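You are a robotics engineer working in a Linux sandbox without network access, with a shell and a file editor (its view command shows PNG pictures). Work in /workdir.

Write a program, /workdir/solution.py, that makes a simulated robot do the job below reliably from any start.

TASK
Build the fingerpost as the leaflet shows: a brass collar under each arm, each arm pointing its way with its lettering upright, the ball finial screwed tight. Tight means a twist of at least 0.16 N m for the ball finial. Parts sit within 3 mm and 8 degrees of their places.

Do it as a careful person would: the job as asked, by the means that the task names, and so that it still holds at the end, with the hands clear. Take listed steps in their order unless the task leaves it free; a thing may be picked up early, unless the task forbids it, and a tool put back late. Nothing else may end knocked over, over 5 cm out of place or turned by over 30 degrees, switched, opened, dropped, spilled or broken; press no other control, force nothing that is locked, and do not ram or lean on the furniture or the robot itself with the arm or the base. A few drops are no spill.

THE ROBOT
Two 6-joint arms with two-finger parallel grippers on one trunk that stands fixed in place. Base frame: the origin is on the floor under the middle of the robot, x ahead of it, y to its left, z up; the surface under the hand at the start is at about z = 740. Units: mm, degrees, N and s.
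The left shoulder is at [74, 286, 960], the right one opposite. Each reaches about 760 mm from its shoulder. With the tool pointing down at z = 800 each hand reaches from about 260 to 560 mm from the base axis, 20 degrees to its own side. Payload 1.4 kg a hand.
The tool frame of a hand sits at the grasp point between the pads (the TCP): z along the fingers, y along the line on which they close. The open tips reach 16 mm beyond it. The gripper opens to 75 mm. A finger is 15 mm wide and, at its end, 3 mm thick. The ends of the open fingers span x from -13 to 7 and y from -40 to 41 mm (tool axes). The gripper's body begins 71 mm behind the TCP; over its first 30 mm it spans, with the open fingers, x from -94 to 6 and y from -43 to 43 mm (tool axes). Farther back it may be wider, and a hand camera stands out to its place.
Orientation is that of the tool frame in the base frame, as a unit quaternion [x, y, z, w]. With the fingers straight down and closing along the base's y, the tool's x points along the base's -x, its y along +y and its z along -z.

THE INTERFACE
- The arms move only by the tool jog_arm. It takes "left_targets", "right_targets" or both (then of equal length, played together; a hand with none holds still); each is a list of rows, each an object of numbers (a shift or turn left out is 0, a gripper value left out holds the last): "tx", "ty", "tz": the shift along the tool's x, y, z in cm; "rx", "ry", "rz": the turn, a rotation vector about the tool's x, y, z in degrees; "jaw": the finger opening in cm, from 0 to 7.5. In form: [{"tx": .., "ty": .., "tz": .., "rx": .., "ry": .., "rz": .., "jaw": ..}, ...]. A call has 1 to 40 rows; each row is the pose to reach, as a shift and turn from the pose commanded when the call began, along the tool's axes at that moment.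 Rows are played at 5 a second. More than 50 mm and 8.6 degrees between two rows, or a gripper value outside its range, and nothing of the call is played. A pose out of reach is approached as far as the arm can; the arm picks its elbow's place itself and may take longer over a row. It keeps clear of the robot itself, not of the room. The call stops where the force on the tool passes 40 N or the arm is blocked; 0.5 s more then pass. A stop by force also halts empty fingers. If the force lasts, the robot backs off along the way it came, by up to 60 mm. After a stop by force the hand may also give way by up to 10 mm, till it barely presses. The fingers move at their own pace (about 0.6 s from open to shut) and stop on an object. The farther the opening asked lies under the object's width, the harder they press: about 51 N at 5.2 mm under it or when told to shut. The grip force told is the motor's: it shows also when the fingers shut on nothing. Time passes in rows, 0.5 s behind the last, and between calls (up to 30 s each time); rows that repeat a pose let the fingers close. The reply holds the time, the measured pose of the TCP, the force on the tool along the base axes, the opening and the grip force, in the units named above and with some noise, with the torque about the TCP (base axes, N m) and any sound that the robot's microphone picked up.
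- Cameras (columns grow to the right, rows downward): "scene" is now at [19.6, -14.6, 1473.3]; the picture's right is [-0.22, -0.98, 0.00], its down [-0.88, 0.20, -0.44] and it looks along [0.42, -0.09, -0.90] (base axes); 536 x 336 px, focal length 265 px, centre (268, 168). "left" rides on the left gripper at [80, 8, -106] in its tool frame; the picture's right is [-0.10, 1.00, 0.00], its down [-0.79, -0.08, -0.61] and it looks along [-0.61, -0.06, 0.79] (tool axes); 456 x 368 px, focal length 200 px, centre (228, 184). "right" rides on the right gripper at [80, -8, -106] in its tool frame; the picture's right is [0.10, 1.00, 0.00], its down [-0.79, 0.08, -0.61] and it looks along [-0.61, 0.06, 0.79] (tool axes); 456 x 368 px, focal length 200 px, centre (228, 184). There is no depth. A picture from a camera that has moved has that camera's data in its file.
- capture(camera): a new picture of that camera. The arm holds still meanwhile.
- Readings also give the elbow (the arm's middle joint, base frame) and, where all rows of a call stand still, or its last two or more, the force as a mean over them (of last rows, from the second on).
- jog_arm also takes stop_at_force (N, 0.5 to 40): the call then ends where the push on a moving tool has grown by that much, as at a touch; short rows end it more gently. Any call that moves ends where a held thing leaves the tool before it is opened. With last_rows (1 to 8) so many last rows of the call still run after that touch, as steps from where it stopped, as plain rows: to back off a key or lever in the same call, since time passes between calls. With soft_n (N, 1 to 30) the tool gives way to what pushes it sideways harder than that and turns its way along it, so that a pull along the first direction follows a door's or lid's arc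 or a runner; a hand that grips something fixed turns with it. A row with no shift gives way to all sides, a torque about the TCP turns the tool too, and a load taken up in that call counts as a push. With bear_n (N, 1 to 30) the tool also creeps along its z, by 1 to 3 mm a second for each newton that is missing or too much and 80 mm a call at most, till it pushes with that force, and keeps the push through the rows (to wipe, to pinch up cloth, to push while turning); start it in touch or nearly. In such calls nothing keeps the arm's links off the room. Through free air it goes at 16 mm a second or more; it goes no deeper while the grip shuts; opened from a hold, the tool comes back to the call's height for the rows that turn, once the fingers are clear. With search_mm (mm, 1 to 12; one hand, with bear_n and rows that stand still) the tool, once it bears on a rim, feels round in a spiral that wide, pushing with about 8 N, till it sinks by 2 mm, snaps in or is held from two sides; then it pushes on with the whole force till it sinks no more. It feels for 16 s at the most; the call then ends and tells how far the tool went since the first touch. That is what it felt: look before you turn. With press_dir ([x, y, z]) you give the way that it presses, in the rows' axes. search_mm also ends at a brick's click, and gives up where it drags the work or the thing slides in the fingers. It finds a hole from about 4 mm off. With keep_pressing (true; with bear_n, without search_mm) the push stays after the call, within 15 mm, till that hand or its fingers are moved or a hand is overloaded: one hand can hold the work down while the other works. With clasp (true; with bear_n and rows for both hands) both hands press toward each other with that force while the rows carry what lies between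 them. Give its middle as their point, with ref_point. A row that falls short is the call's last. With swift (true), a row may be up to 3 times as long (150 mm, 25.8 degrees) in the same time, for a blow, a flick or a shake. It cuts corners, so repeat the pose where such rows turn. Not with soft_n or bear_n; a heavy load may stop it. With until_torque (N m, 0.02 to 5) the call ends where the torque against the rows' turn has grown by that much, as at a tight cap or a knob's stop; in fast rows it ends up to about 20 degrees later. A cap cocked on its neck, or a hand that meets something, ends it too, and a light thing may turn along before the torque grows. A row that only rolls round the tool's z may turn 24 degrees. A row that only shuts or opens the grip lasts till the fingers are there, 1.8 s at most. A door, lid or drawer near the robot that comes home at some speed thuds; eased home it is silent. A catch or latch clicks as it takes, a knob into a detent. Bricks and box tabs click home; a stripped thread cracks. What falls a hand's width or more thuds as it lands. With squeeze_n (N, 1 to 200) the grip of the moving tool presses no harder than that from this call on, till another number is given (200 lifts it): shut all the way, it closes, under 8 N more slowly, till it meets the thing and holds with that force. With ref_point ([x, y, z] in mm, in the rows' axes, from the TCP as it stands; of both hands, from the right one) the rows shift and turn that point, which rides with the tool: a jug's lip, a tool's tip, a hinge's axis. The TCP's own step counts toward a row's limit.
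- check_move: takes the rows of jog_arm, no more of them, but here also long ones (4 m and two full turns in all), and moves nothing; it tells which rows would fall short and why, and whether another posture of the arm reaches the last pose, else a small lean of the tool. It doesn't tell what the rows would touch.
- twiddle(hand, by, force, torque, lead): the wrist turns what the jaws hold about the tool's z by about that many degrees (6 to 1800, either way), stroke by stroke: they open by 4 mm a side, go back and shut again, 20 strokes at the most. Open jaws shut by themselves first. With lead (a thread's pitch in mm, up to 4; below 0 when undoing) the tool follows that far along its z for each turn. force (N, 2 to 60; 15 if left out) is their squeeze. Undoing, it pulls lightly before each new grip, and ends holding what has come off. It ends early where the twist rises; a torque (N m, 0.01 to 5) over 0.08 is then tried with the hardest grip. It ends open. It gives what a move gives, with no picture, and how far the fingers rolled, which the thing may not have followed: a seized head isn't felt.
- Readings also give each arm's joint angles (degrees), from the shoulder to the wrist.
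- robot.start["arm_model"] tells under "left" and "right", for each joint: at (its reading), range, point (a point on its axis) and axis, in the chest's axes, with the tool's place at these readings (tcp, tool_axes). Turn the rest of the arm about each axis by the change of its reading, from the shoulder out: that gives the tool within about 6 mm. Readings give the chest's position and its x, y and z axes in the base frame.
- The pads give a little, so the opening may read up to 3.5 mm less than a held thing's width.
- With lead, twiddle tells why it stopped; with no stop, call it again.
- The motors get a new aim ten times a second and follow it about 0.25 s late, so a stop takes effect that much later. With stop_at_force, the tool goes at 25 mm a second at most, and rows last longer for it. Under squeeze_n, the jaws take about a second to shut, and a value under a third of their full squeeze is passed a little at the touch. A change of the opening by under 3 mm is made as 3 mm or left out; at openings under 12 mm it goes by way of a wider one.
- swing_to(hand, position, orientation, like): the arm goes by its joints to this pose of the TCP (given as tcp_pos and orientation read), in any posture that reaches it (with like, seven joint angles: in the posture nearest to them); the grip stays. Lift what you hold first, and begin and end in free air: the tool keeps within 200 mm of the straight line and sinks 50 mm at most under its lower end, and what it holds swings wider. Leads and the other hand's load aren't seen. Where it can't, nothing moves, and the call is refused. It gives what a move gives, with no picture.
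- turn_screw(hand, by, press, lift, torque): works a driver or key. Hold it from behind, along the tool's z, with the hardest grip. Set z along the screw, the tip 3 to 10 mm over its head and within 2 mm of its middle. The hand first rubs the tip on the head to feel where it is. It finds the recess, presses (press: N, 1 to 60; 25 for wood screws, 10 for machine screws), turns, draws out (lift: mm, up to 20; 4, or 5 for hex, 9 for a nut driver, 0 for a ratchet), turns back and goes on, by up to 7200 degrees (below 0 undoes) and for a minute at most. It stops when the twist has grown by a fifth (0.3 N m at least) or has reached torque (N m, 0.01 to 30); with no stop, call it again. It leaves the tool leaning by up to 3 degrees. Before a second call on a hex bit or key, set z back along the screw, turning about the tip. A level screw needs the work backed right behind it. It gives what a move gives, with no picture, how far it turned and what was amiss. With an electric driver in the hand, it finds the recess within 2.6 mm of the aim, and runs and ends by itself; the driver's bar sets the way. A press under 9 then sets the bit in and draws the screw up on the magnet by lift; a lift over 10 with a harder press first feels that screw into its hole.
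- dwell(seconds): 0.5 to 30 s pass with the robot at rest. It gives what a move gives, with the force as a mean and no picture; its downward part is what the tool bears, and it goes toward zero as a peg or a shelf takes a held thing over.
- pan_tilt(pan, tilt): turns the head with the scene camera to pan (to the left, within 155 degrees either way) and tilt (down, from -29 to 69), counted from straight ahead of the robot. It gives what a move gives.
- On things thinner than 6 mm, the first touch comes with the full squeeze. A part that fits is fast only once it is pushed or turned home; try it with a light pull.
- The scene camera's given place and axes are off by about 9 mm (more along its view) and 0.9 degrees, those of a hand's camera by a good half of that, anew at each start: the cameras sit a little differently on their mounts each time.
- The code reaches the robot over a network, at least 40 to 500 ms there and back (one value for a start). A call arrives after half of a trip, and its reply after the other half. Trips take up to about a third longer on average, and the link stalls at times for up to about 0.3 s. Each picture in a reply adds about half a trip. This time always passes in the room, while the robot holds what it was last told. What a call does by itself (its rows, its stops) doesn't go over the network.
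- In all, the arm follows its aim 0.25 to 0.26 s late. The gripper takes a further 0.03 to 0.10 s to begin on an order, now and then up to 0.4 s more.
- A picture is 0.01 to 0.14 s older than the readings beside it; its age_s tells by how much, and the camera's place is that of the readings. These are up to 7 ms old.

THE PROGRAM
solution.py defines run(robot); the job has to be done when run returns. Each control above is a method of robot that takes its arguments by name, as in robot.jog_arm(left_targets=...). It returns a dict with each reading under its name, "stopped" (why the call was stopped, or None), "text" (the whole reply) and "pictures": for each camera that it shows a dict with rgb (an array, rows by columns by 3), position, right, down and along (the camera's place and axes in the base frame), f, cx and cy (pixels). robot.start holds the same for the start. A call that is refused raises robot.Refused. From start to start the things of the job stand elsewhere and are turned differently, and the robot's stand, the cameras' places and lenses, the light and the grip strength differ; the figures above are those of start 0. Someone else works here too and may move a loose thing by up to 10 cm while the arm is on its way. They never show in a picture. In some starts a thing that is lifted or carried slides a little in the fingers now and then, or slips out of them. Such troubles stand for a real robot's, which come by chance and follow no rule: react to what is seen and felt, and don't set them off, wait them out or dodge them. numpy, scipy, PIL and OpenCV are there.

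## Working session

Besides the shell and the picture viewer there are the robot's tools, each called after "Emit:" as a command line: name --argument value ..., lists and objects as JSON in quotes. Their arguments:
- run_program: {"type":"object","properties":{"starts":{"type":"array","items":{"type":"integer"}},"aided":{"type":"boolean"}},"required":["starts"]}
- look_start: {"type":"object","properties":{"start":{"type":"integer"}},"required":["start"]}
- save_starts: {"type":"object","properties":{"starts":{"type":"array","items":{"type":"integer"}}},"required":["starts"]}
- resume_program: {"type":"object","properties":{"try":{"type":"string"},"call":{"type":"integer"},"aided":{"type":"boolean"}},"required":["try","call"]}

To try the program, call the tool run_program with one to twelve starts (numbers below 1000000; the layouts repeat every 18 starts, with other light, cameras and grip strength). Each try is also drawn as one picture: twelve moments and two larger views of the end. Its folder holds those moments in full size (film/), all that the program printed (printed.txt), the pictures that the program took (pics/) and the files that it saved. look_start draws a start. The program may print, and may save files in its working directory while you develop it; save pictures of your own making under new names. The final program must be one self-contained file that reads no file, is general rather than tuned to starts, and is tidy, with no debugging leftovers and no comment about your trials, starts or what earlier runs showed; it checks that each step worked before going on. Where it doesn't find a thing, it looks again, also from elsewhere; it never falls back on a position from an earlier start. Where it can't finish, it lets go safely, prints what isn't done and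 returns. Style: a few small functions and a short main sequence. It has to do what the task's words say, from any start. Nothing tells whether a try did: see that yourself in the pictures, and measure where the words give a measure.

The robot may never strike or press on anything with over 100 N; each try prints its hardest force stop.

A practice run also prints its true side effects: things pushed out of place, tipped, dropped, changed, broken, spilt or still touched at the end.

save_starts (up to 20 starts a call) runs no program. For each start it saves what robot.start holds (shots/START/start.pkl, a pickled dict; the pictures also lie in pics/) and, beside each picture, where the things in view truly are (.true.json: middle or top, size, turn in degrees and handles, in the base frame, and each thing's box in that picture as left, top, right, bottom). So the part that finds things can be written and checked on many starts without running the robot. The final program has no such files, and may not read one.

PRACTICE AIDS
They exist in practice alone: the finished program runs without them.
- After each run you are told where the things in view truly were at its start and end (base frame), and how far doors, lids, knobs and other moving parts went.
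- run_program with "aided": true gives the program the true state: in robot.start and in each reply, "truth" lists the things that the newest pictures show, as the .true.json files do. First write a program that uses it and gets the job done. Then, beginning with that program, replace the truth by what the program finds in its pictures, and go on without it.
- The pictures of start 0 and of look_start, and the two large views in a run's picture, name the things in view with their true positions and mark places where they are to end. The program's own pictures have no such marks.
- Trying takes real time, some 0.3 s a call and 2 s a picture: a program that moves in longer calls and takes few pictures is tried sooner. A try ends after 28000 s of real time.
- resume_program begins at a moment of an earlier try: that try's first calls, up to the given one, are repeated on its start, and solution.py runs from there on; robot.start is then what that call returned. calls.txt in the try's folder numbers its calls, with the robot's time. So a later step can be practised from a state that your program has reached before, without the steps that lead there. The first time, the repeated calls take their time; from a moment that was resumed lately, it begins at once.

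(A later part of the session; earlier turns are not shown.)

```bash
cd /workdir; wc -l src/*.py; ls runs | tail -30
```

```text
  265 src/p0_geometry.py
  296 src/p1_vision.py
  191 src/p2_hand.py
  245 src/p3_bench.py
   92 src/p4_calibrate.py
  151 src/p5_plan.py
  256 src/p6_steps.py
  115 src/p7_main.py
 1611 total
038_start5
038_start6
038_start8
039_start100
039_start101
039_start102
039_start103
039_start104
039_start105
039_start106
039_start107
039_start108
039_start109
039_start110
039_start111
040_start103
040_start104
040_start106
041_start112
041_start113
041_start114
041_start115
041_start116
041_start117
041_start118
041_start119
041_start120
041_start121
041_start122
041_start123
```

```bash
cd /workdir; cat src/p0_geometry.py src/p1_vision.py
```

```text
"""Builds the fingerpost of the leaflet: post, five collars and arms in turn, ball finial.

The head camera finds the parts; the hand cameras measure them by fitting solid models to their
edges. Poses are 4x4 matrices in millimetres, angles are in degrees.
"""
from functools import cached_property

import cv2
import numpy as np
from numpy.linalg import inv, norm
from scipy.ndimage import gaussian_filter
from scipy.spatial import ConvexHull
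from scipy.spatial.transform import Rotation

TABLE = 740.0
# The leaflet's arms from the bottom up, with their ways from the foot's brass plate.
ARMS = {'blue': 90, 'yellow': -90, 'green': 0, 'red': 90, 'white': -90}
WORDS = {'blue': ('BEACH', 82), 'yellow': ('PARKING', 92), 'green': ('GARDEN', 94), 'red': ('CAFE', 63),
         'white': ('CABINS', 86)}  # each with its length
BOSS, POST_TOP, STUD, TIER = 44, 234, 10, 38
X, Y, Z = np.eye(3)


class Trouble(Exception):
    """A step did not work."""


TROUBLES = Trouble, ValueError, IndexError  # the latter two where a fit or a choice has nothing to go on


# ---------------------------------------------------------------- poses

def frame(position=(0, 0, 0), rotation=(0, 0, 0)):
    """Poses from positions and rotation vectors; both may be arrays."""
    position, rotation = np.broadcast_arrays(np.asarray(position, float), np.radians(rotation))
    pose = np.zeros(position.shape[:-1] + (4, 4))
    matrices = Rotation.from_rotvec(rotation.reshape(-1, 3).copy()).as_matrix()
    pose[..., :3, :3] = matrices.reshape(position.shape + (3,))
    pose[..., :3, 3], pose[..., 3, 3] = position, 1
    return pose


def turn(axis, angle):
    return frame(rotation=np.multiply.outer(angle, axis))


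def at(pose):
    return pose[..., :3, 3]


def rotation_of(pose):
    vectors = Rotation.from_matrix(pose[..., :3, :3].reshape(-1, 3, 3)).as_rotvec(degrees=True)
    return vectors.reshape(pose.shape[:-2] + (3,))


def yaw_of(vector):
    return np.degrees(np.arctan2(vector[..., 1], vector[..., 0]))


def apply(pose, points):
    return points @ np.swapaxes(pose[..., :3, :3], -1, -2) + pose[..., None, :3, 3]


def nudged(pose, step, pivot=None):
    """The pose shifted by step[:3] and turned by step[3:], about the pivot or else its own origin."""
    step, pivot = np.asarray(step, float), at(pose) if pivot is None else pivot
    return frame(pivot + step[..., :3], step[..., 3:]) @ frame(-pivot) @ pose


def step_to(start, end):
    return np.concatenate([at(end) - at(start), rotation_of(end @ inv(start))], -1)


def raised(pose, height):
    return frame(np.multiply.outer(height, Z)) @ pose


def drawn_back(tool, distance):
    """The tool moved upward in the plane of its fingers."""
    way = Z - tool[..., :3, 1] * tool[..., 2, 1, None]
    return frame(distance * way / (norm(way, axis=-1, keepdims=True) + 1e-6)) @ tool


def products(*factors):
    """Every product of one pose from each factor."""
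    poses = np.eye(4)[None]
    for factor in factors:
        poses = (poses[:, None] @ np.reshape(factor, (-1, 4, 4))).reshape(-1, 4, 4)
    return poses


def grid(*axes):
    return np.stack(np.meshgrid(*axes, indexing='ij'), -1).reshape(-1, len(axes)).astype(float)


def leaning(headings, leans):
    """The tool pointing down, leaning toward each heading by each angle."""
    return products(turn(Z, headings), turn(Y, 180 - np.array(leans)))


# ---------------------------------------------------------------- shapes

class Solid:
    """A convex piece: corners, face planes, and edges with the normals of their two faces."""

    def __init__(self, paint, points):
        hull = ConvexHull(points)
        self.paint, self.corners = paint, hull.points[hull.vertices]
        self.planes = np.unique(hull.equations.round(5), axis=0)
        normals = hull.equations[:, :3]
        self.edges = np.array([[*hull.points[np.delete(face, k)], normals[i], normals[j]]
                               for i, face in enumerate(hull.simplices)
                               for k, j in enumerate(hull.neighbors[i])
                               if i < j and normals[i] @ normals[j] < 0.9999])


def box(paint, xs, ys, zs):
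    return Solid(paint, grid(xs, ys, zs))


def square(paint, side, zs):
    return box(paint, (-side / 2, side / 2), (-side / 2, side / 2), zs)


def lathe(paint, profile):
    points = np.array([(1.005 * radius, 0, z) for radius, z in profile])
    return Solid(paint, apply(turn(Z, np.arange(0, 360, 15)), points).reshape(-1, 3))


def sign_arm(colour):
    blade = np.vstack([grid((12, 116), (-6, 6), (-13, 13)), grid([130], (-6, 6), [0])])
    return [Solid(colour, blade), square('dark', 24, (-13, 13)),
            square(None, 12.6, (13, 13.1)), square(None, 12.6, (-13.1, -13))]


def fingers(opening):
    """The two fingers in the tool frame, each as its tip and its root."""
    sections = [grid(xs, (opening / 2, opening / 2 + thick), [z]) for xs, thick, z in
                (((-3, 6.5), 3, 15.5), ((-25, 9), 5.5, -15), ((-60, 14), 20, -66))]
    return [Solid('dark', np.vstack(sections[i:i + 2]) * (1, side, 1))
            for i in (0, 1) for side in (1, -1)]


# Origins: under the foot (x to its brass plate), on top of the post's square part, and in the
# middle of a collar, of an arm's hub (x along the blade) and of the finial's ball.
BODY = box('dark', (-94, 14), (-45, 45), (-104, -62))
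SHAPES = {
    'foot': [square('dark', 120, (0, 13.3)), box('brass', (33.7, 53.6), (-28, 28), (13.3, 16)),
             square('dark', 38, (13.3, BOSS)), square(None, 13, (BOSS, BOSS + 0.1))],
    'post': [Solid('white', np.vstack([grid((-6, 6), (-6, 6), (-220, -2)), grid((-4, 4), (-4, 4), [0])])),
             lathe(None, [(2.8, 0), (2.8, STUD)])],
    'collar': [lathe('brass', [(12.8, -5.8), (12.8, 5.8)]), lathe(None, [(9, 5.8), (9, 5.9)]),
               lathe(None, [(9, -5.9), (9, -5.8)])],
    'finial': [lathe('brass', [(16 * np.sin(a), 16 * np.cos(a)) for a in np.linspace(0, np.pi, 13)]),
               lathe('brass', [(12, -26), (12, -23), (7, -14)]), lathe(None, [(3.5, -26.1), (3.5, -26)])],
    'tray': [box('wood', (-160, 160), (-115, 115), (0, 4))]
    + [box('wood', (156 * s, 160 * s), (-115, 115), (4, 13)) for s in (1, -1)]
    + [box('wood', (-160, 160), (111 * s, 115 * s), (4, 13)) for s in (1, -1)],
    'rests': [box('wood', (x - 5, x + 5), (-20, 20), (4, 12)) for x in (-75, 75)],
    'peg': [box('wood', (88, 94), (-69, -63), (4, 12))],
    'cloth': [lathe(None, [(90, 0), (85, 60), (45, 115)])],
    'leaflet': [Solid('white', np.vstack([grid((0, 193), (-210, 210), [0]), grid([135], (-210, 210), [265])]))],
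    'hand': fingers(75) + [BODY, box('dark', (-90, 102), (-30, 30), (-130, -98)),
                           box('dark', (-90, 0), (-45, 45), (-210, -104))],
    'limb': [Solid('white', np.vstack([grid((-50, 45), (-50, 50), [40]), grid((-110, 50), (-55, 55), [-290])]))],
    'wrist': [box('dark', (-108, 40), (-42, 42), (-110, 38))],
    'stand': [box('dark', (-150, 174), (-420, 420), (600, 935))],
    **{colour: sign_arm(colour) for colour in ARMS}}


def corners_of(kind):
    return np.vstack([solid.corners for solid in SHAPES[kind]])


def twins(kind):
    """The turns that leave a part's shape as it is."""
    pitch = {'collar': 15, 'finial': 15, 'post': 90, 'foot': 90}.get(kind, 360)
    return turn(Z, np.arange(0, 360, pitch))


class Thing:
    """A part at a pose; its riders are solids in its frame that may hide it, such as fingers."""

    def __init__(self, kind, pose, riders=()):
        self.kind, self.pose, self.riders = kind, pose, riders

    @property
    def middle(self):
        corners = corners_of(self.kind)
        return apply(self.pose, (corners.min(0) + corners.max(0))[None] / 2)[0]


def hand_spheres(opening):
    """Spheres (x, y, z, radius) that fill the hand, in the tool frame."""
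    spheres = [(x, side * (opening / 2 + radius), z, radius) for side in (1, -1)
               for z, back, front, radius in ((14, -2, 5, 1.6), (7, -7, 5.5, 2), (0, -12, 6, 2.3), (-15, -22, 6, 3),
                                              (-30, -31, 5, 5.5), (-44, -38, 4, 8), (-58, -46, 4, 10))
               for x in np.linspace(back, front, 2 + int((front - back) / 13))]
    spheres += [(*p, 22) for p in grid((-72, -42, -12), (-22, 0, 22), [-86])]
    spheres += [(-44, 0, -128, 38), (-44, 0, -166, 40), (22, 0, -114, 11), (44, 0, -114, 11),
                (66, 0, -114, 11), (86, 8, -113, 16), (86, -8, -113, 16)]
    return np.array(spheres)


def part_spheres(kind, pose):
    """Points along a part's edges, as spheres without size."""
    edges = np.vstack([solid.edges for solid in SHAPES[kind]])
    points = np.vstack([np.linspace(a, b, 2 + int(norm(b - a) / 10)) for a, b, _, _ in edges])
    points = points[np.unique(np.floor(points / 8), axis=0, return_index=True)[1]]
    return np.c_[apply(pose, points), np.zeros(len(points))]


def clearance(poses, spheres, things):
    """For each pose, the least gap between the spheres carried by it and the things, up to 40 mm."""
    points = apply(poses, spheres[:, :3]).reshape(-1, 3)
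    radii, gaps = np.tile(spheres[:, 3], len(poses)), np.full(len(points), 40.0)
    lowest, highest = (points.min(0) - radii.max() - 40, points.max(0) + radii.max() + 40)
    for thing in things:
        for solid in SHAPES[thing.kind][thing.kind == 'tray':]:  # a tray's floor counts as table
            corners = apply(thing.pose, solid.corners)
            if np.any(corners.min(0) > highest) or np.any(corners.max(0) < lowest):
                continue
            local = apply(inv(thing.pose), points)
            outside = np.maximum(np.maximum(solid.corners.min(0) - local, local - solid.corners.max(0)), 0)
            bound = np.sqrt(np.einsum('ij,ij->i', outside, outside)) - radii
            near = bound < gaps
            depth = (local[near] @ solid.planes[:, :3].T + solid.planes[:, 3]).max(-1) - radii[near]
            gaps[near] = np.minimum(gaps[near], np.where(depth > 0, np.maximum(depth, bound[near]), depth))
    return gaps.reshape(len(poses), -1).min(1)


def headroom(poses, spheres):
    """For each pose, how far the lowest of its spheres is above the table."""
    return (apply(poses, spheres[:, :3])[..., 2] - spheres[:, 3]).min(-1) - TABLE


# ---------------------------------------------------------------- arm kinematics

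UPPER, FORE, WRIST, GRIPPER = 264.0, 252.2, 74.0, np.array([44.2, 0, 166.3])
LINKS = ((Z, 20 * X), (Y, UPPER * Z), (Y, FORE * Z), (Y, WRIST * Z), (X, 0 * Z), (Z, GRIPPER))
LOWEST, HIGHEST = np.array([-100, -35, 14, -74, -88, -118]), np.array([100, 110, 158, 102, 88, 118])


def link_poses(shoulder, joints):
    """The poses at the ends of the six links; the last is the tool's."""
    poses = [shoulder]
    for i, (axis, link) in enumerate(LINKS):
        poses.append(poses[-1] @ turn(axis, joints[..., i]) @ frame(link))
    return poses[1:]


def joints_for(shoulder, pose):
    """The joint angles for tool poses, elbow up; the elbow's is negative beyond the reach."""
    pose = inv(shoulder) @ pose
    wrist = at(pose @ frame(-GRIPPER))
    swing = yaw_of(wrist)
    rest = Rotation.from_matrix((turn(Z, -swing) @ pose)[..., :3, :3].reshape(-1, 3, 3))
    pitch, lean, roll = rest.as_euler('YXZ').T.reshape((3,) + swing.shape)
    out = norm(wrist[..., :2], axis=-1) - 20 - WRIST * np.sin(pitch)
    up = wrist[..., 2] - WRIST * np.cos(pitch)
    cosine = (out ** 2 + up ** 2 - UPPER ** 2 - FORE ** 2) / (2 * UPPER * FORE)
    bend = np.arccos(np.clip(cosine, -1, 1))
    lift = np.arctan2(out, up) - np.arctan2(FORE * np.sin(bend), UPPER + FORE * np.cos(bend))
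    return np.degrees(np.stack([np.radians(swing), lift, np.where(cosine > 1, 1 - cosine, bend),
                                pitch % (2 * np.pi) - lift - bend, lean, roll], -1))
from p0_geometry import *
# ---------------------------------------------------------------- seeing

# Coloured paints as log(red/green), log(green/blue); grey ones as weights of greyness and brightness.
HUES = {'brass': (0.22, 0.68), 'wood': (0.1, 0.21), 'blue': (-0.4, -0.48), 'yellow': (0.19, 0.9),
        'green': (-0.4, 0.26), 'red': (0.88, 0.08)}
GREYS = {'dark': (0, -1.6), 'white': (4.5, 1.2)}
# The ways that a loose part can lie: its turn, and its origin's height above what it lies on.
LYING = {**dict.fromkeys(('leaflet', 'tray', 'foot'), [((0, 0, 0), 0)]),
         'post': [((0, 90, 0), 6)],
         'collar': [((0, 0, 0), 6), ((90, 0, 0), 13)],
         'finial': [((0, 81, 0), 16), ((0, 0, 0), 26)],
         **dict.fromkeys(ARMS, [((0, 0, 0), 13), ((0, -90, 0), 12), ((90, 2.1, -2.1), 12.5)])}
RANDOM = np.random.default_rng(0)


def ramp(value, zero, one):
    return np.clip((value - zero) / (one - zero), 0, 1)


def lookup(image, pixels):
    """The image's values at pixels, interpolated."""
    flat = np.float32(pixels).reshape(-1, 2)
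    padded = np.resize(flat, (len(flat) // 1000 + 1, 1000, 2))
    values = cv2.remap(image, padded, None, cv2.INTER_LINEAR, borderMode=cv2.BORDER_CONSTANT)
    return values.reshape((-1,) + image.shape[2:])[:len(flat)].reshape(pixels.shape[:-1] + image.shape[2:])


def tints(rgb):
    logs = np.log(rgb + 0.05)
    return np.dstack([-np.diff(logs), logs.max(2)])


class View:
    """A picture with its camera's pose; `free` marks the pixels that may be used."""

    def __init__(self, picture, pose, first_picture):
        self.pose, self.focal = pose, picture['f']
        self.centre = np.array([picture['cx'], picture['cy']]) - 0.5
        self.rgb = cv2.GaussianBlur(np.float32(picture['rgb']) / 255, (0, 0), 0.6)
        self.tints = tints(self.rgb) - np.median(tints(np.float32(first_picture['rgb']) / 255), axis=(0, 1))
        self.free = np.pad(np.ones(np.subtract(self.rgb.shape[:2], 6), np.float32), 3)
        self.shades = {}

    def shade(self, paint):
        """A map that is higher where the picture looks more like the paint."""
        if paint in self.shades:
            return self.shades[paint]
        if paint in GREYS:
            greyness = -np.minimum(norm(self.tints[..., :2], axis=2), 0.22)
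            shade = np.dstack([greyness, self.tints[..., 2]]) @ GREYS[paint]
        else:
            hue = (self.tints[..., 0] + 1j * self.tints[..., 1]) / complex(*HUES[paint])
            shade = 1.5 * np.clip(hue.real - 1.5 * abs(hue.imag), 0, 1.2)
        return self.shades.setdefault(paint, np.float32(shade))

    @cached_property
    def edges(self):
        """For each of eight directions, a map of how clearly an edge runs that way."""
        east, south = (cv2.Sobel(self.rgb, -1, *order, scale=1 / 8) for order in ((1, 0), (0, 1)))
        slopes = [norm(south * np.cos(way) - east * np.sin(way), axis=2) for way in np.arange(8) * np.pi / 8]
        maps = np.float32(ramp(slopes - np.roll(slopes, 4, 0), 0.002, 0.03))
        return gaussian_filter(maps, (0, 1, 1)) - 0.7 * gaussian_filter(maps, (0, 5, 5))

    def project(self, points):
        """The pixels of points in the camera's frame."""
        return self.centre + self.focal * points[..., :2] / np.maximum(points[..., 2:], 1)

    def pixels(self, points):
        return self.project(apply(inv(self.pose), points))

    def cover(self, solids, pose, margin):
        for solid in solids:
            hull = cv2.convexHull(np.int32(self.pixels(apply(pose, solid.corners)).round()))
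            cv2.fillConvexPoly(self.free, hull, 0)
            cv2.polylines(self.free, [hull], True, 0, 2 * margin)


class Wires:
    """Sample points on the edges of a part, with their directions, faces' normals and paints."""

    def __init__(self, kind):
        extent = np.sort(np.ptp(corners_of(kind), axis=0))
        self.width, self.grain = extent[1], max(3.5, extent[1] / 13)
        spacing = max(2, np.sqrt(extent[1] * extent[2]) / 22)
        rows = [(a + (b - a) * share, (b - a) / norm(b - a), one, two, solid.paint)
                for solid in SHAPES[kind] for a, b, one, two in solid.edges if norm(b - a) > 0.5
                for share in np.linspace(0, 1, 2 * int(norm(b - a) / spacing) + 3)[1::2]]
        self.points, self.along, self.one, self.two, self.paints = map(np.array, zip(*rows))
        self.outward = (self.one + self.two) / norm(self.one + self.two, axis=1, keepdims=True)
        self.sharp = (self.one * self.two).sum(1) < 0.85

    def facing(self, eyes):
        """How many of each sample's two faces the eyes see: 1 on the outline."""
        return sum(np.int8(eyes @ normals.T > (self.points * normals).sum(1)) for normals in (self.one, self.two))


WIRES = {kind: Wires(kind) for kind in SHAPES}


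def hidden(points, eye, things):
    """Which points the things hide from the eye."""
    covered = np.zeros(len(points), bool)
    for thing in things:
        local = apply(inv(thing.pose), np.vstack([eye, points]))
        for solid in (*SHAPES[thing.kind], *thing.riders):
            heights = local @ solid.planes[:, :3].T + solid.planes[:, 3] + 0.15
            slopes = heights[0] - heights[1:]
            crossings = -heights[1:] / np.where(abs(slopes) < 1e-9, 1e-9, slopes)
            covered |= np.where(slopes < 0, crossings, 0).max(1) < np.where(slopes >= 0, crossings, 1).min(1)
    return covered


def visible_edges(view, thing, others):
    """The indices of the part's edge points in sight, with their pixels and the edges' directions in the picture."""
    wires, seen = WIRES[thing.kind], inv(view.pose) @ thing.pose
    eye = at(inv(seen))
    faces = wires.facing(eye)
    chosen = np.flatnonzero((faces == 1) | (faces == 2) & wires.sharp)
    chosen = chosen[lookup(view.free, view.project(apply(seen, wires.points[chosen]))) > 0.99]
    chosen = chosen[~hidden(apply(thing.pose, wires.points[chosen]), at(view.pose), [thing, *others])]
    points = wires.points[chosen]
    along = np.where(wires.sharp[chosen, None], wires.along[chosen],
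                     np.cross(wires.outward[chosen], (points - eye) / norm(eye)))
    pixels = view.project(apply(seen, points))
    along = view.project(apply(seen, points + 0.1 * along)) - pixels
    return chosen, pixels, along / (norm(along, axis=1, keepdims=True) + 1e-12)


def edge_matches(view, thing, others, reach):
    """The part's visible edge points, with the nearest edges in the picture: pixel, normal, weight."""
    chosen, pixels, along = visible_edges(view, thing, others)
    points, normals = WIRES[thing.kind].points[chosen], along[:, ::-1] * (1, -1)
    offsets = np.arange(-reach - 1, reach + 1.1, 0.5)
    across = pixels[:, None] + normals[:, None] * offsets[:, None]
    profiles = sum(lookup(view.rgb, across + k * along[:, None]) for k in (-1, 0, 1)) / 3
    slopes = norm(profiles[:, 2:] - profiles[:, :-2], axis=2)
    before, here, after = slopes[:, :-2], slopes[:, 1:-1], slopes[:, 2:]
    merit = np.sqrt(here) * np.exp(-(offsets[2:-2] / reach) ** 2) * (here > np.maximum(before, after))
    best = np.arange(len(points)), merit.argmax(1)
    bend = np.minimum(before[best] - 2 * here[best] + after[best], -1e-6)
    shifts = offsets[2:-2][best[1]] + np.clip((before[best] - after[best]) / bend / 4, -0.5, 0.5)
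    return points, pixels + normals * shifts[:, None], normals, ramp(here[best], 0.012, 0.07) * (merit[best] > 0)


def edge_misfits(views, matches, pose):
    return np.concatenate([((view.pixels(apply(pose, points)) - pixels) * normals).sum(1)
                           for view, (points, pixels, normals, _) in zip(views, matches)])


def solve(misfits, worth, values, spreads, scales):
    """Gauss-Newton steps with a normal prior on the values; misfits beyond the scale count less and less."""
    prior = 1 / np.array(spreads, float) ** 2
    for scale in scales:
        now = misfits(values)
        slopes = np.array([misfits(values + unit / 100) - now for unit in np.eye(len(values))]) * 100
        weighted = slopes * worth / (1 + (now / scale) ** 2)
        values = values - np.linalg.solve(weighted @ slopes.T + np.diag(prior), weighted @ now + prior * values)
    return values


def fit(views, thing, spreads, others=(), reaches=(5, 3, 2, 2), pivot=None, step=np.zeros(6)):
    """Fits a part to the pictures' edges within the spreads of its shift and turn; gives the share that agree."""
    start = thing.pose
    thing.pose = nudged(start, step, pivot)
    for reach in reaches:
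        matches = [edge_matches(view, thing, others, reach) for view in views]
        worth = np.concatenate([match[3] * 100 / (len(match[3]) + 40) for match in matches])
        step = solve(lambda step: edge_misfits(views, matches, nudged(start, step, pivot)),
                     worth, step, spreads, reach / np.array([2, 3, 4]))
        thing.pose = nudged(start, step, pivot)
    strong = np.concatenate([match[3] > 0.1 for match in matches])
    return np.sum(strong & (abs(edge_misfits(views, matches, thing.pose)) < 1)) / (len(strong) + 5)


def likeness(view, kind, poses, depth=3, detail=150):
    """For each pose, how well the part's outline parts its paints from their surroundings (up to 1)."""
    wires, seen, scores = WIRES[kind], inv(view.pose) @ poses, []
    outline = wires.facing(at(inv(seen))) == 1
    stride = 1 + int(outline[0].sum() / detail)
    for paint in set(wires.paints) - {None}:
        which, samples = (index[::stride] for index in np.nonzero(outline & (wires.paints == paint)))
        turns = seen[which, :3, :3]
        points = np.einsum('nij,nj->ni', turns, wires.points[samples]) + at(seen)[which]
        outward = np.einsum('nij,nj->ni', turns, depth * wires.outward[samples])
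        inside, outside = view.project(points - outward), view.project(points + outward)
        free = lookup(view.free, inside) * lookup(view.free, outside)
        merit = np.tanh(1.5 * (lookup(view.shade(paint), inside) - lookup(view.shade(paint), outside))) * free
        ways = np.radians(yaw_of(outside - inside))
        total, east, north, count = (np.bincount(which, values, len(poses)) for values in
                                     (merit, merit * np.cos(ways), merit * np.sin(ways), 0.35 + 0.65 * free))
        scores.append((total - 0.6 * np.hypot(east, north)) / np.maximum(count, 1))
    return 0.7 * np.mean(scores, 0) + 0.3 * np.min(scores, 0)


def likeliest(view, kind, poses, spreads, pivot=None):
    """The best of the poses, improved by ever smaller random steps, and its likeness."""
    grain = WIRES[kind].grain
    for scale in (1, 0.6, 0.35, 0.2, 0):
        scores = np.concatenate([likeness(view, kind, some, grain * (0.6 + 0.4 * scale), 200 - 160 * scale)
                                 for some in np.array_split(poses, 1 + len(poses) // 2000)])
        best = poses[np.argsort(-scores)[:12]]
        poses = nudged(best[:, None], RANDOM.normal(0, 1, (12, 40, 6)) * spreads * scale, pivot).reshape(-1, 4, 4)
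    return scores.max(), best[0]


def support(view, thing, others, poses, pivot):
    """For poses close to the part's own, how clearly the picture shows its edges and the paint within them.

    Edges near the pivot count most, and so do the few that run across the many.
    """
    wires, seen = WIRES[thing.kind], inv(view.pose) @ poses
    chosen, _, along = visible_edges(view, thing, others)
    points, outward = wires.points[chosen], 1.5 * wires.outward[chosen]
    nearness = 1 / (1 + (norm(apply(thing.pose, points) - pivot, axis=1) / 50) ** 2)
    weights = 20 * nearness / ((along @ along.T) ** 8 @ nearness + 8)
    pixels = np.clip(view.project(apply(seen, points)) + 0.5, 0, np.subtract(view.free.shape[::-1], 1))
    columns, rows = np.int32(np.moveaxis(pixels, 2, 0))
    merit, stains = view.edges[np.int32(np.round(yaw_of(along) / 22.5)) % 8, rows, columns], 0
    outline = wires.facing(at(inv(thing.pose) @ view.pose))[chosen] == 1
    for paint in set(wires.paints[chosen[outline]]) - {None}:
        part = outline & (wires.paints[chosen] == paint)
        if paint == 'white':  # it may be lighter or darker than what is behind it, but it has no colour
            inside = lookup(view.tints, view.project(apply(seen, points[part] - 3 * outward[part])))
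            stains = ramp(norm(inside[..., :2], axis=2), 0.25, 0.5) @ nearness[part] / nearness[part].sum()
        else:
            inside, outside = (lookup(view.shade(paint), view.project(apply(seen, points[part] + side * outward[part])))
                               for side in (-1, 1))
            merit[:, part] += 0.6 * np.tanh(1.5 * (inside - outside))
    return (merit * view.free[rows, columns]) @ weights / (weights.sum() + 1) - 0.6 * stains


def measure(views, thing, spreads, others=(), pivot=None):
    """Like `fit`, from several likely starts: for a part that may be off by more than its edges are apart."""
    pivot = at(thing.pose) if pivot is None else pivot
    steps = RANDOM.normal(0, 1, (2000, 6)) * spreads * np.repeat([1.8, 0.5], 3)
    scores = sum(support(view, thing, others, nudged(thing.pose, steps, pivot), pivot) for view in views)
    pixels = np.hstack([view.pixels(pivot + steps[:, :3]) for view in views])
    step, results = np.zeros(6), []
    for _ in range(8):
        rival = Thing(thing.kind, thing.pose, thing.riders)
        share = fit(views, rival, spreads, others, (3, 2, 2, 1.5), pivot, step)
        clarity = np.mean([support(view, rival, others, rival.pose[None], pivot) for view in views])
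        moved = step_to(frame(pivot), rival.pose @ inv(thing.pose) @ frame(pivot))
        results.append((share + clarity - 0.003 * np.sum((moved / spreads) ** 2), share, rival.pose))
        step = steps[scores.argmax()]
        scores[norm(pixels - pixels[scores.argmax()], axis=1) < 3] = -np.inf
    _, share, thing.pose = max(results, key=lambda result: result[0])
    return share


def search(view, kind, xs, ys, level):
    """For each way to lie at that level with its middle within these ranges: the part's likeness and best pose."""
    wires, found = WIRES[kind], []
    xs, ys = np.arange(*xs, wires.grain), np.arange(*ys, wires.grain)
    pitch = min(30, 100 * wires.grain / np.ptp(corners_of(kind), axis=0).max() * 2)
    for rotation, height in LYING[kind]:
        lying = frame((0, 0, level + height), rotation)
        middle = Thing(kind, lying).middle
        pixels = view.pixels(grid(xs, ys, middle[2:])).reshape(len(xs), len(ys), 2)
        free, tint = lookup(view.free, pixels), lookup(view.shade(wires.paints[0]), pixels)
        inner, outer = (cv2.GaussianBlur(tint * free, (0, 0), size) / (cv2.GaussianBlur(free, (0, 0), size) + 1e-3)
                        for size in np.array([0.25, 1]) * wires.width / wires.grain)
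        widest = {'leaflet': 40, 'tray': 30, 'collar': 0 if height < 10 else 90}.get(kind, 180)
        yaws = turn(Z, np.arange(-widest, widest + 1, pitch))
        places = grid(xs, ys, [0])[np.argsort(np.ravel((outer - inner) * free))[:2500 if kind == 'leaflet' else 300]]
        poses = products(frame(places), yaws, frame(-middle * (1, 1, 0)), lying)
        found.append(likeliest(view, kind, poses, np.array([wires.grain, wires.grain, 0, 0, 0, pitch]) / 2))
    return found


def post_end(view, post):
    """Measures the post at the end that its pose takes for the plain one; gives how much a stud shows there."""
    end = at(post.pose @ frame(-220 * Z))
    measure([view], post, [3, 3, 0.5, 0.5, 0.5, 1], pivot=end)
    slid = post.pose @ frame(np.outer(np.arange(-20, 20, 0.5), Z))
    post.pose = slid[support(view, post, (), slid, end).argmax()]
    across = np.cross(post.pose[:3, 2], end - at(view.pose))
    sideways = np.outer(range(-4, 5, 2), across / norm(across))
    beyond = apply(post.pose, np.outer(range(-228, -222), Z)) + sideways[:, None]
    return abs(np.diff(lookup(np.log(view.rgb + 0.05), view.pixels(beyond)), 2, axis=0)).mean()


def uprightness(view, arm):
    """How much better the arm's word matches the face in sight upright than upside down."""
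    word, length = WORDS[arm.kind]
    letters = cv2.putText(np.zeros((120, 700), np.uint8), word, (10, 90), cv2.FONT_HERSHEY_TRIPLEX, 3, 255, 4)
    x, y, width, height = cv2.boundingRect(letters)
    letters = cv2.resize(np.float32(letters[y:y + height, x:x + width]), (length, 16), interpolation=cv2.INTER_AREA)
    side = np.sign(at(inv(arm.pose) @ view.pose)[1])
    points = grid(range(11, -12, -1), [6 * side], 67 - side * np.arange(-length / 2 - 4, length / 2 + 5))[:, ::-1]
    face = np.log(lookup(view.rgb, view.pixels(apply(arm.pose, points))).mean(1).reshape(23, -1) + 0.02)
    ink = (face - gaussian_filter(face, 4)) * (-1 if arm.kind in ('yellow', 'white') else 1)
    letters = gaussian_filter(letters, 0.8, mode='constant')
    upright, over = (cv2.matchTemplate(image, letters, cv2.TM_CCOEFF_NORMED).max() for image in (ink, np.flip(ink)))
    return upright - over
```

```bash
cd /workdir; cat src/p2_hand.py src/p3_bench.py
```

```text
from p1_vision import *
# ---------------------------------------------------------------- one arm with its hand

FOREARM_SPHERES = np.array([(0.2 * z, 0, z, 42) for z in np.linspace(-240, 0, 7)])
WRIST_SPHERES = np.array([(-72, 0, 0, 40), (-60, 0, -35, 38), (-25, 0, -74, 42), (0, 0, -37, 38)])
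CEILING = 1180  # nothing is carried higher
LEVERS = np.array([8, 8, 6, 4, 3, 2.5])  # about how far the hand goes for a degree of each joint
# What the readings leave out: six joint offsets, the shoulder's shift and turn, the camera's shift and turn.
USUAL_ERROR = np.array([0, 1.4, -0.2, 0, 0, 0, 0, 0, 1.7, 0, -1.1, 0, 0, 0, 0, 0, 0, 0])
ERROR_SPREAD = np.array([0.5, 0.2, 0.3, 2, 1.3, 2.6, 2, 1, 1.4, 0.12, 0.2, 0.2, 3.3, 3.3, 5.5, 0.3, 0.3, 0.3])


def camera_pose(picture):
    axes = np.transpose([picture['right'], picture['down'], picture['along']])
    return frame(picture['position'], Rotation.from_matrix(axes).as_rotvec(degrees=True))


def arm_gaps(links, things, above=0):
    """The room round the forearm and the wrist, over a level above the table."""
    return np.min([clearance(links[2], FOREARM_SPHERES, things), clearance(links[3], WRIST_SPHERES, things),
                   headroom(links[3], WRIST_SPHERES) - above], 0)


class Hand:
    """An arm, moved in true poses: its readings are corrected by the calibration in `error`."""

    def __init__(self, robot, name):
        self.robot, self.name = robot, name
        self.note(robot.start)
        self.side = 1 if name == 'left' else -1
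        self.shoulder = frame((60, 300 * self.side, 960))
        self.correct(np.zeros(18))
        self.calibrated = False
        self.mount = inv(self.read_pose) @ camera_pose(robot.start['pictures'][name])
        self.held = None  # a Thing, posed in the tool frame
        self.source = None  # where it was taken from
        self.release = None  # while the fingers are round a part: the opening that lets it go

    def correct(self, unusual):
        """Takes on errors beyond the usual ones; the joints' offsets leave the tool in place at a middle posture."""
        middle = np.array([-8 * self.side, 30, 85, 65, 0, -8 * self.side])
        before, after = at(link_poses(self.shoulder, np.array([middle, middle + unusual[:6]]))[-1])
        self.error = USUAL_ERROR + unusual
        self.true_shoulder = frame(before - after) @ nudged(self.shoulder, self.error[6:12])

    def note(self, reply):
        position, orientation, self.opening, self.moment = (
            np.array(reply[f'{self.name}_{key}']) for key in ('tcp_pos', 'orientation', 'gripper_width', 'moment'))
        self.force = np.array(reply[f'{self.name}_contact_force'])  # dev
        self.read_pose = frame(position, Rotation.from_quat(orientation).as_rotvec(degrees=True))

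    @property
    def joints(self):
        return joints_for(self.shoulder, self.read_pose)

    @property
    def pose(self):
        return self.links(self.joints)[-1]

    @property
    def load(self):
        """The held part in the base frame."""
        return self.held and Thing(self.held.kind, self.pose @ self.held.pose)

    def holding_at(self, pose):
        """The tool's pose that brings the held part to this pose."""
        return pose @ inv(self.held.pose)

    def links(self, joints):
        return link_poses(self.true_shoulder, joints + self.error[:6])

    def joints_for(self, poses):
        return joints_for(self.true_shoulder, poses) - self.error[:6]

    def camera(self, joints):
        return self.links(joints)[-1] @ self.mount @ frame(self.error[12:15], self.error[15:])

    def look(self):
        """A picture of the hand's camera, with the hand's own pixels covered."""
        picture = self.robot.capture(camera=self.name)['pictures'][self.name]
        self.read_pose = camera_pose(picture) @ inv(self.mount)
        view = View(picture, self.camera(self.joints), self.robot.start['pictures'][self.name])
        view.cover(fingers(self.opening) + [BODY], self.pose, 3 if self.calibrated else 16)
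        return view

    def strain(self, poses):
        """A cost for being near the joints' limits; infinite out of reach."""
        joints = self.joints_for(poses)
        slack = np.minimum(joints - LOWEST, HIGHEST - joints)
        return np.where(slack.min(-1) > 4, 3 * np.exp(-np.maximum(slack, 0) / 8).sum(-1), np.inf)

    def gaps(self, joints, things, above=0):
        """The room round the arm, the hand and its load at these joint angles, over a level above the table."""
        links, spheres = self.links(joints), hand_spheres(self.opening)
        if self.held:
            spheres = np.vstack([spheres, part_spheres(self.held.kind, self.held.pose)])
        return np.min([clearance(links[5], spheres, things), headroom(links[5], spheres) - above,
                       arm_gaps(links, things, above), CEILING - at(links[5])[..., 2]], 0)

    def jog(self, rows, **options):
        try:
            reply = self.robot.jog_arm(**{self.name + '_targets': rows}, **options)
        except self.robot.Refused as refusal:
            raise Trouble(refusal) from None
        self.note(reply)
        if reply['stopped']:
            raise Trouble(reply['stopped'])
        return reply['text']

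    def jaw(self, opening, squeeze=200):
        self.jog([{'jaw': min(opening, 75) / 10}], squeeze_n=squeeze)

    def rows(self, path):
        """Joint angles as rows, counted from the measured pose, which undoes the sag."""
        local = inv(self.read_pose) @ link_poses(self.shoulder, path)[-1]
        return [dict(zip(('tx', 'ty', 'tz', 'rx', 'ry', 'rz'), row))
                for row in np.c_[at(local) / 10, rotation_of(local)].tolist()]

    def play(self, path):
        text = self.jog(self.rows(path))
        if 'out of reach' in text and norm((self.joints - path[-1]) * LEVERS) > 25:
            raise Trouble(f'the {self.name} arm falls short')

    def path(self, stations, pace=32):
        """Joint angles from here through the stations, one row apart."""
        path = [self.joints]
        for station in stations:
            poses = link_poses(self.shoulder, np.linspace(path[-1], station, 9))[-1]
            steps = step_to(poses[:-1], poses[1:])
            rows = 8 * max(norm(steps[:, :3], axis=1).max() / pace, norm(steps[:, 3:], axis=1).max() / 6.5)
            path += list(np.linspace(path[-1], station, int(rows) + 2)[1:])
        return np.array(path[1:])

    def follow(self, path):
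        for piece in np.array_split(path, 1 + len(path) // 24):
            self.play(piece)

    def trace(self, poses):
        """Goes through poses that lie close together, in one call."""
        self.play(self.path(self.joints_for(poses)))

    def move(self, pose, pace=12):
        """A straight move."""
        step = step_to(self.pose, pose)
        shares = np.linspace(0, 1, int(norm(step[:3]) / pace) + 2)[1:]
        self.follow(self.path(self.joints_for(nudged(self.pose, np.outer(shares, step)))))

    def settle(self, pose, within=1.0, tries=5):
        for _ in range(tries):
            step = step_to(self.pose, pose)
            if norm(step[:3]) < within and norm(step[3:]) < within:
                break
            self.move(pose)

    def route(self, end, things, margin):
        """Stations on a free way to the joint angles `end`, or None: two trees grow toward each other."""
        ends = np.array([self.joints, end])
        spare = self.gaps(ends, things, margin)

        def reach(start, aim):
            way = np.linspace(start, aim, int(norm((aim - start) * LEVERS) / 12) + 2)
            wanted = (spare + norm((way[:, None] - ends) * LEVERS, axis=2) / 12).min(1)
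            blocked = self.gaps(way, things, margin) < np.minimum(wanted - 2, margin)
            return way[max(blocked.argmax() - 2, 0)] if blocked.any() else aim

        trees, aim = ([[ends[0]]], [[end]]), end
        for attempt in range(250):
            for tree in trees[::(-1) ** attempt]:
                branch = min(tree, key=lambda branch: norm((branch[-1] - aim) * LEVERS))
                aim = reach(branch[-1], aim)
                tree.append(branch + [aim])
            if np.array_equal(trees[0][-1][-1], trees[1][-1][-1]):
                break
            aim = ends[0] + RANDOM.random() * (end - ends[0]) + RANDOM.normal(0, 8 + attempt / 6, 6)
            aim = np.clip(aim, LOWEST + 8, HIGHEST - 8)
        else:
            return None
        ahead, stations = trees[0][-1][1:] + trees[1][-1][-2::-1], [ends[0]]
        while ahead:
            skip = next((i for i in range(len(ahead) - 1, 0, -1) if reach(stations[-1], ahead[i]) is ahead[i]), 0)
            stations, ahead = stations + [ahead[skip]], ahead[skip + 1:]
        dbg('    route', margin, attempt, len(stations) - 1, spare) if attempt else 0  # dev
        return stations[1:]

    def travel(self, pose, things):
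        """Goes to a pose through free air."""
        for margin in (25, 15, 9):
            stations = self.route(self.joints_for(pose), things, margin)
            if stations:
                return self.follow(self.path(stations))
        raise Trouble(f'no free way for the {self.name} arm')
from p2_hand import *
# ---------------------------------------------------------------- what is where

LOOSE = [*ARMS, 'post', 'finial'] + ['collar'] * len(ARMS)
HEADINGS = np.arange(-180, 180, 15)


def refit(view, thing, others, slack):
    """Corrects a resting part that may be off by about `slack`; gives the share of its edges that agree."""
    spreads = np.array([slack, slack, 0, 0, 0, slack / 5])
    guesses = nudged(thing.pose, RANDOM.normal(0, 1, (int(40 * slack), 6)) * spreads)
    start = likeliest(view, thing.kind, guesses, spreads / 3)[1]
    pivot = frame(at(start) if thing.kind == 'finial' else Thing(thing.kind, start).middle)
    turns = range(0, 360, 30) if thing.kind == 'finial' else (0, -4, 4) if thing.kind in ARMS else [0]
    rivals = [Thing(thing.kind, pose) for pose in (thing.pose, *products(pivot, turn(Z, turns), inv(pivot), start))]
    shares = [fit([view], rival, [3, 3, 1.5, 1, 1, 5], others) for rival in rivals]
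    if max(shares) > 0.6:
        thing.pose = rivals[np.argmax(shares)].pose
    return max(shares)


class Bench:
    """The two hands and all that is known of the things on the table."""

    def __init__(self, robot):
        self.robot = robot
        self.hands = self.right, self.left = Hand(robot, 'right'), Hand(robot, 'left')
        self.fixed, self.loose, self.built, self.shunned = [], [], [], []
        self.due, self.misses = [], []  # the part that may be on the post by now; finds not borne out from near
        self.head_error, self.retrying = np.zeros(3), False

    def things(self, hand=None, but=None):
        """What stands in a hand's way, the other arm included."""
        things = [thing for thing in self.fixed + self.loose + self.built if thing is not but]
        if hand:
            other = self.other(hand)
            links = other.links(other.joints)
            things += [Thing(kind, links[i]) for i, kind in ((1, 'limb'), (2, 'limb'), (3, 'wrist'), (5, 'hand'))]
            things += ([other.load] if other.held else []) + ([] if hand.held else self.due)
        return things + self.shunned + [Thing('stand', np.eye(4))]

    def other(self, hand):
        return self.left if hand is self.right else self.right

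    @property
    def room(self):
        """The corners of a rectangle that is surely table: it spans the trays."""
        middles = np.array([thing.middle[:2] for thing in self.fixed if thing.kind == 'tray'])
        return middles.min(0) - (160, 115), middles.max(0) + (160, 115)

    def tray_under(self, point):
        return next((tray for tray in self.fixed if tray.kind == 'tray'
                     and np.all(abs(apply(inv(tray.pose), point[None])[0, :2]) < (160, 115))), None)

    def level(self, point):
        """The height of the table or of the tray's floor under a point."""
        return TABLE + 4 * bool(self.tray_under(point))

    def park(self, *hands):
        for hand in hands or self.hands:
            home = hand.shoulder @ turn(Z, 45 * hand.side) @ frame((310, 0, 25)) @ leaning(0, 12)[0]
            if norm(at(hand.pose) - at(home)) > 40:
                hand.travel(home, self.things(hand))

    def overview(self):
        self.park()
        self.robot.pan_tilt(pan=0, tilt=52)
        picture = self.robot.capture(camera='scene')['pictures']['scene']
        view = View(picture, frame(self.head_error) @ camera_pose(picture), self.robot.start['pictures']['scene'])
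        for leaflet in self.fixed[:1]:
            view.cover(SHAPES['leaflet'], leaflet.pose, 2)
        return view

    def spot(self, view, kind):
        """The likeliest place of a thing in the head's picture; its pixels are then used up."""
        level = TABLE + {'post': 12, 'leaflet': 0, 'tray': 0, 'foot': 0}.get(kind, 3)
        _, pose = max(search(view, kind, (180, 900), (-620, 620), level), key=lambda result: result[0])
        dbg('spot', kind, round(_, 2), at(pose))  # dev
        view.cover(SHAPES[kind], pose, 1)
        return Thing(kind, pose)

    def survey(self):
        """Finds with the head's camera all that has not been built in yet; what was missed twice is ruled out."""
        view, kinds = self.overview(), ['foot', *LOOSE]
        if not self.fixed:
            self.fixed = [self.spot(view, kind) for kind in ('leaflet', 'tray', 'tray')]
            self.shunned = [Thing('cloth', frame((*self.room[0] + (320, -170), TABLE)))]  # beside the right tray
            view.free[3:-3, 3:-3] = 1
        false = [one for one in self.misses if sum(norm(one.middle - two.middle) < 25 for two in self.misses) > 1]
        for thing in self.fixed[:1] + self.built + false:
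            view.cover(SHAPES[thing.kind], thing.pose, 2)
        for thing in self.built:
            kinds.remove(thing.kind)
        self.loose = [self.spot(view, kind) for kind in kinds]

    def vantages(self, hand, point, turns, offsets, things):
        """The free poses with these turns that have the point at one of the offsets, and their costs.

        After a trouble or a miss the costs favour a side at random, so that the next look is from elsewhere.
        """
        poses = products(frame(point), turns, frame(-np.array(offsets)))
        poses = poses[np.isfinite(hand.strain(poses))]
        if len(poses):
            poses = poses[hand.gaps(hand.joints_for(poses), things) > 28]
        if not len(poses):
            raise Trouble('no place to look from')
        whim = np.sin(np.radians(yaw_of(point - at(poses @ hand.mount)) + RANDOM.uniform(0, 360))) / 2
        return poses, hand.strain(poses) + whim * bool(self.retrying or self.misses)

    def look_at(self, hand, point, distance=100, lean=10, face=0 * Z):
        """A picture of the point, with the tool leaning by about that much, from the side of the face's normal."""
        self.park(self.other(hand))
        offsets = grid((30, 60, 90), [0], distance + np.array([0, 50, 110, 180]))
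        poses, strain = self.vantages(hand, point, leaning(HEADINGS, range(-10, 66, 5)), offsets, self.things(hand))
        eyes = at(poses @ hand.mount)
        costs = (strain + abs(poses[:, 2, 0] + np.sin(np.radians(lean))) + 2 * hidden(eyes, point, self.built)
                 + norm(apply(inv(poses), point[None])[:, 0] - offsets[0], axis=1) / 150
                 - 4 * np.minimum((eyes - point) @ face / norm(eyes - point, axis=1), 0.7))
        hand.travel(poses[costs.argmin()], self.things(hand))
        return hand.look()

    def rivals(self, view, thing):
        """The ways in which the part may lie in the picture, near its last place or else farther off."""
        middle, level = thing.middle, self.level(thing.middle)
        level += 8 * (thing.kind == 'post' and level > TABLE)
        for reach in (30, 130):
            found = search(view, thing.kind, middle[0] + (-reach, reach), middle[1] + (-reach, reach), level)
            found = [(score, Thing(thing.kind, pose)) for score, pose in found if score > 0.25]
            found = [(score + refit(view, part, self.built, 3), part) for score, part in found]
            for merit, part in found: dbg('locate', thing.kind, reach, round(merit, 2), part.pose[2, :3].round(1), error=part)  # dev
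            if any(merit > 1.05 for merit, _ in found):
                return sorted(found, key=lambda rival: -rival[0])
            for other in self.things(but=thing):
                if other.kind in LOOSE:
                    view.cover(SHAPES[other.kind], other.pose, 4)
        return []

    def confirm(self, hand, first, rivals):
        """Chooses among rivals by a look from another side; if none holds, the part may lie askew on something."""
        merits, parts = zip(*rivals)
        kind, middle = parts[0].kind, parts[0].middle
        ray, across = at(first.pose) - middle, np.cross(Z, parts[0].pose[:3, 2 * (kind == 'post')])
        view = self.look_at(hand, middle, 150 if kind == 'post' else 90, 20, -across * np.sign(across @ ray))
        seen = [Thing(kind, part.pose) for part in parts]
        shares = [measure([view], part, [3, 3, 1, 1, 1, 2], self.built, part.middle) for part in seen]
        best = np.argmax(np.add(merits, shares))
        dbg('  confirm', np.round(shares, 2).tolist(), seen[best].middle - parts[best].middle, error=seen[best], view=view)  # dev
        if shares[best] > 0.62 and norm(seen[best].middle - parts[best].middle) < 10:
            return parts[best]
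        askew = [Thing(kind, frame(lift * ray / ray[2]) @ part.pose) for part in parts for lift in (0, 8, 16)]
        shares = [measure([first, view], part, [4, 4, 5, 8, 8, 4], self.built, part.middle) for part in askew]
        dbg('  askew', np.round(shares, 2).tolist(), error=askew[np.argmax(shares)])  # dev
        return askew[np.argmax(shares)] if max(shares) > 0.5 else None

    def locate(self, thing):
        """Measures a loose part and its neighbours with the nearer hand's camera; False if it is not there."""
        hand = self.hands[int(thing.middle[1] > 0)]
        view = self.look_at(hand, thing.middle, 170 if thing.kind == 'post' else 100)
        whole = view.free.copy()
        rivals = self.rivals(view, thing)
        found = rivals and (rivals[0][1] if thing.kind == 'foot' else self.confirm(hand, view, rivals))
        if not found:
            return False
        thing.pose, view.free = found.pose, whole
        for other in self.fixed + self.loose:
            if other is not thing and clearance(frame([thing.middle]), np.array([(0, 0, 0, 50)]), [other])[0] < 40:
                refit(view, other, [thing, *self.built], 8)
                dbg('  beside', other.kind, error=other)  # dev
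        if thing.kind == 'post':
            self.find_stud(hand, thing)
        elif thing.kind in ARMS:
            self.read(hand, thing)
        return True

    def read(self, hand, arm):
        """Looks at an arm's lettering, if need be on both faces, to tell which way up the arm is."""
        nearer = arm.pose[:3, 1] * np.sign(arm.pose[:3, 1] @ (at(hand.shoulder) - arm.middle))
        for face in (nearer, -nearer):
            view, seen = self.look_at(hand, arm.middle, 80, 30, face), Thing(arm.kind, arm.pose)
            share = measure([view], seen, [3.5, 3.5, 2, 1, 1, 2], self.built, arm.middle)
            upright = uprightness(view, seen)
            dbg('  read', arm.kind, round(share, 2), '%.2f' % upright, error=seen, view=view)  # dev
            if share > 0.4 and abs(upright) > 0.15:
                arm.pose = arm.pose @ turn(X, 0 if upright > 0 else 180)
                return
        raise Trouble(f'the lettering of the {arm.kind} arm cannot be read')

    def find_stud(self, hand, post):
        """Looks at each end of the lying post to tell where it is and whether it has the stud."""
        flip = frame(-220 * Z, 180 * Y)
        ways = [Thing('post', post.pose @ flip), Thing('post', post.pose)]
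        studs = [post_end(self.look_at(hand, at(way.pose @ flip), 70, 0), way) for way in ways]
        if max(studs) < max(2 * min(studs), 0.1):
            dbg('  stud', studs)  # dev
            raise Trouble('the stud of the post is not seen')
        plain, studded = (ways[index].pose for index in np.argsort(studs))
        post.pose = nudged(plain, step_to(plain, studded @ flip) / 2)
        dbg('  stud', np.round(studs, 2).tolist(), step_to(plain, studded @ flip), error=post)  # dev
        tray = self.tray_under(post.middle)
        if tray and not any(thing.kind == 'rests' for thing in self.fixed):
            self.fixed.append(Thing('rests', frame(post.middle - 18 * Z, yaw_of(post.pose[:3, 2]) * Z)))
            self.shunned.append(Thing('peg', tray.pose))

    def find(self, kind):
        """A loose part of this kind, measured; if it is not where it was, the table is searched again."""
        self.misses = []
        for _ in range(6):
            parts = [thing for thing in self.loose if thing.kind == kind]
            thing = min(parts, key=lambda part: norm(part.middle[:2] - (380, 0)))
            if self.locate(thing):
                self.misses = []
                return thing
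            self.misses.append(thing)
            self.survey()
        self.misses = []
        raise Trouble(f'no {kind} part in sight')

    def expect(self, kind, height, way=0):
        """The next part, in its place at this height over the foot and turned by `way` from it."""
        self.due = [Thing(kind, raised(self.built[0].pose, height) @ turn(Z, way))]
        return self.due[0]

    def count_in(self):
        """Notes that the expected part is built in; a search for it while it was missing may have left a false find."""
        self.built, self.due, kind = self.built + self.due, [], self.due[0].kind
        if sum(thing.kind == kind for thing in self.loose + self.built) > LOOSE.count(kind):
            self.survey()

    def follow_foot(self):
        """Finds the foot anew, from afar and then from near; what is built on it goes along."""
        foot = self.built[0]

        def move_to(pose):
            motion = pose @ inv(foot.pose)
            for thing in self.built + self.due:
                thing.pose = motion @ thing.pose

        view = self.overview()
        spotted = self.spot(view, 'foot')
        if 25 < norm(at(spotted.pose) - at(foot.pose)) < 150:
            move_to(min(spotted.pose @ twins('foot'), key=lambda pose: norm(rotation_of(pose @ inv(foot.pose)))))
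        seen, view = Thing('foot', foot.pose), self.look_at(self.right, foot.middle, 100, 30)
        refit(view, seen, self.built[1:], 10)
        dbg('follow foot', step_to(foot.pose, seen.pose), error=seen, view=view)  # dev
        move_to(nudged(foot.pose, step_to(foot.pose, seen.pose) * (1, 1, 0, 0, 0, 1)))
```

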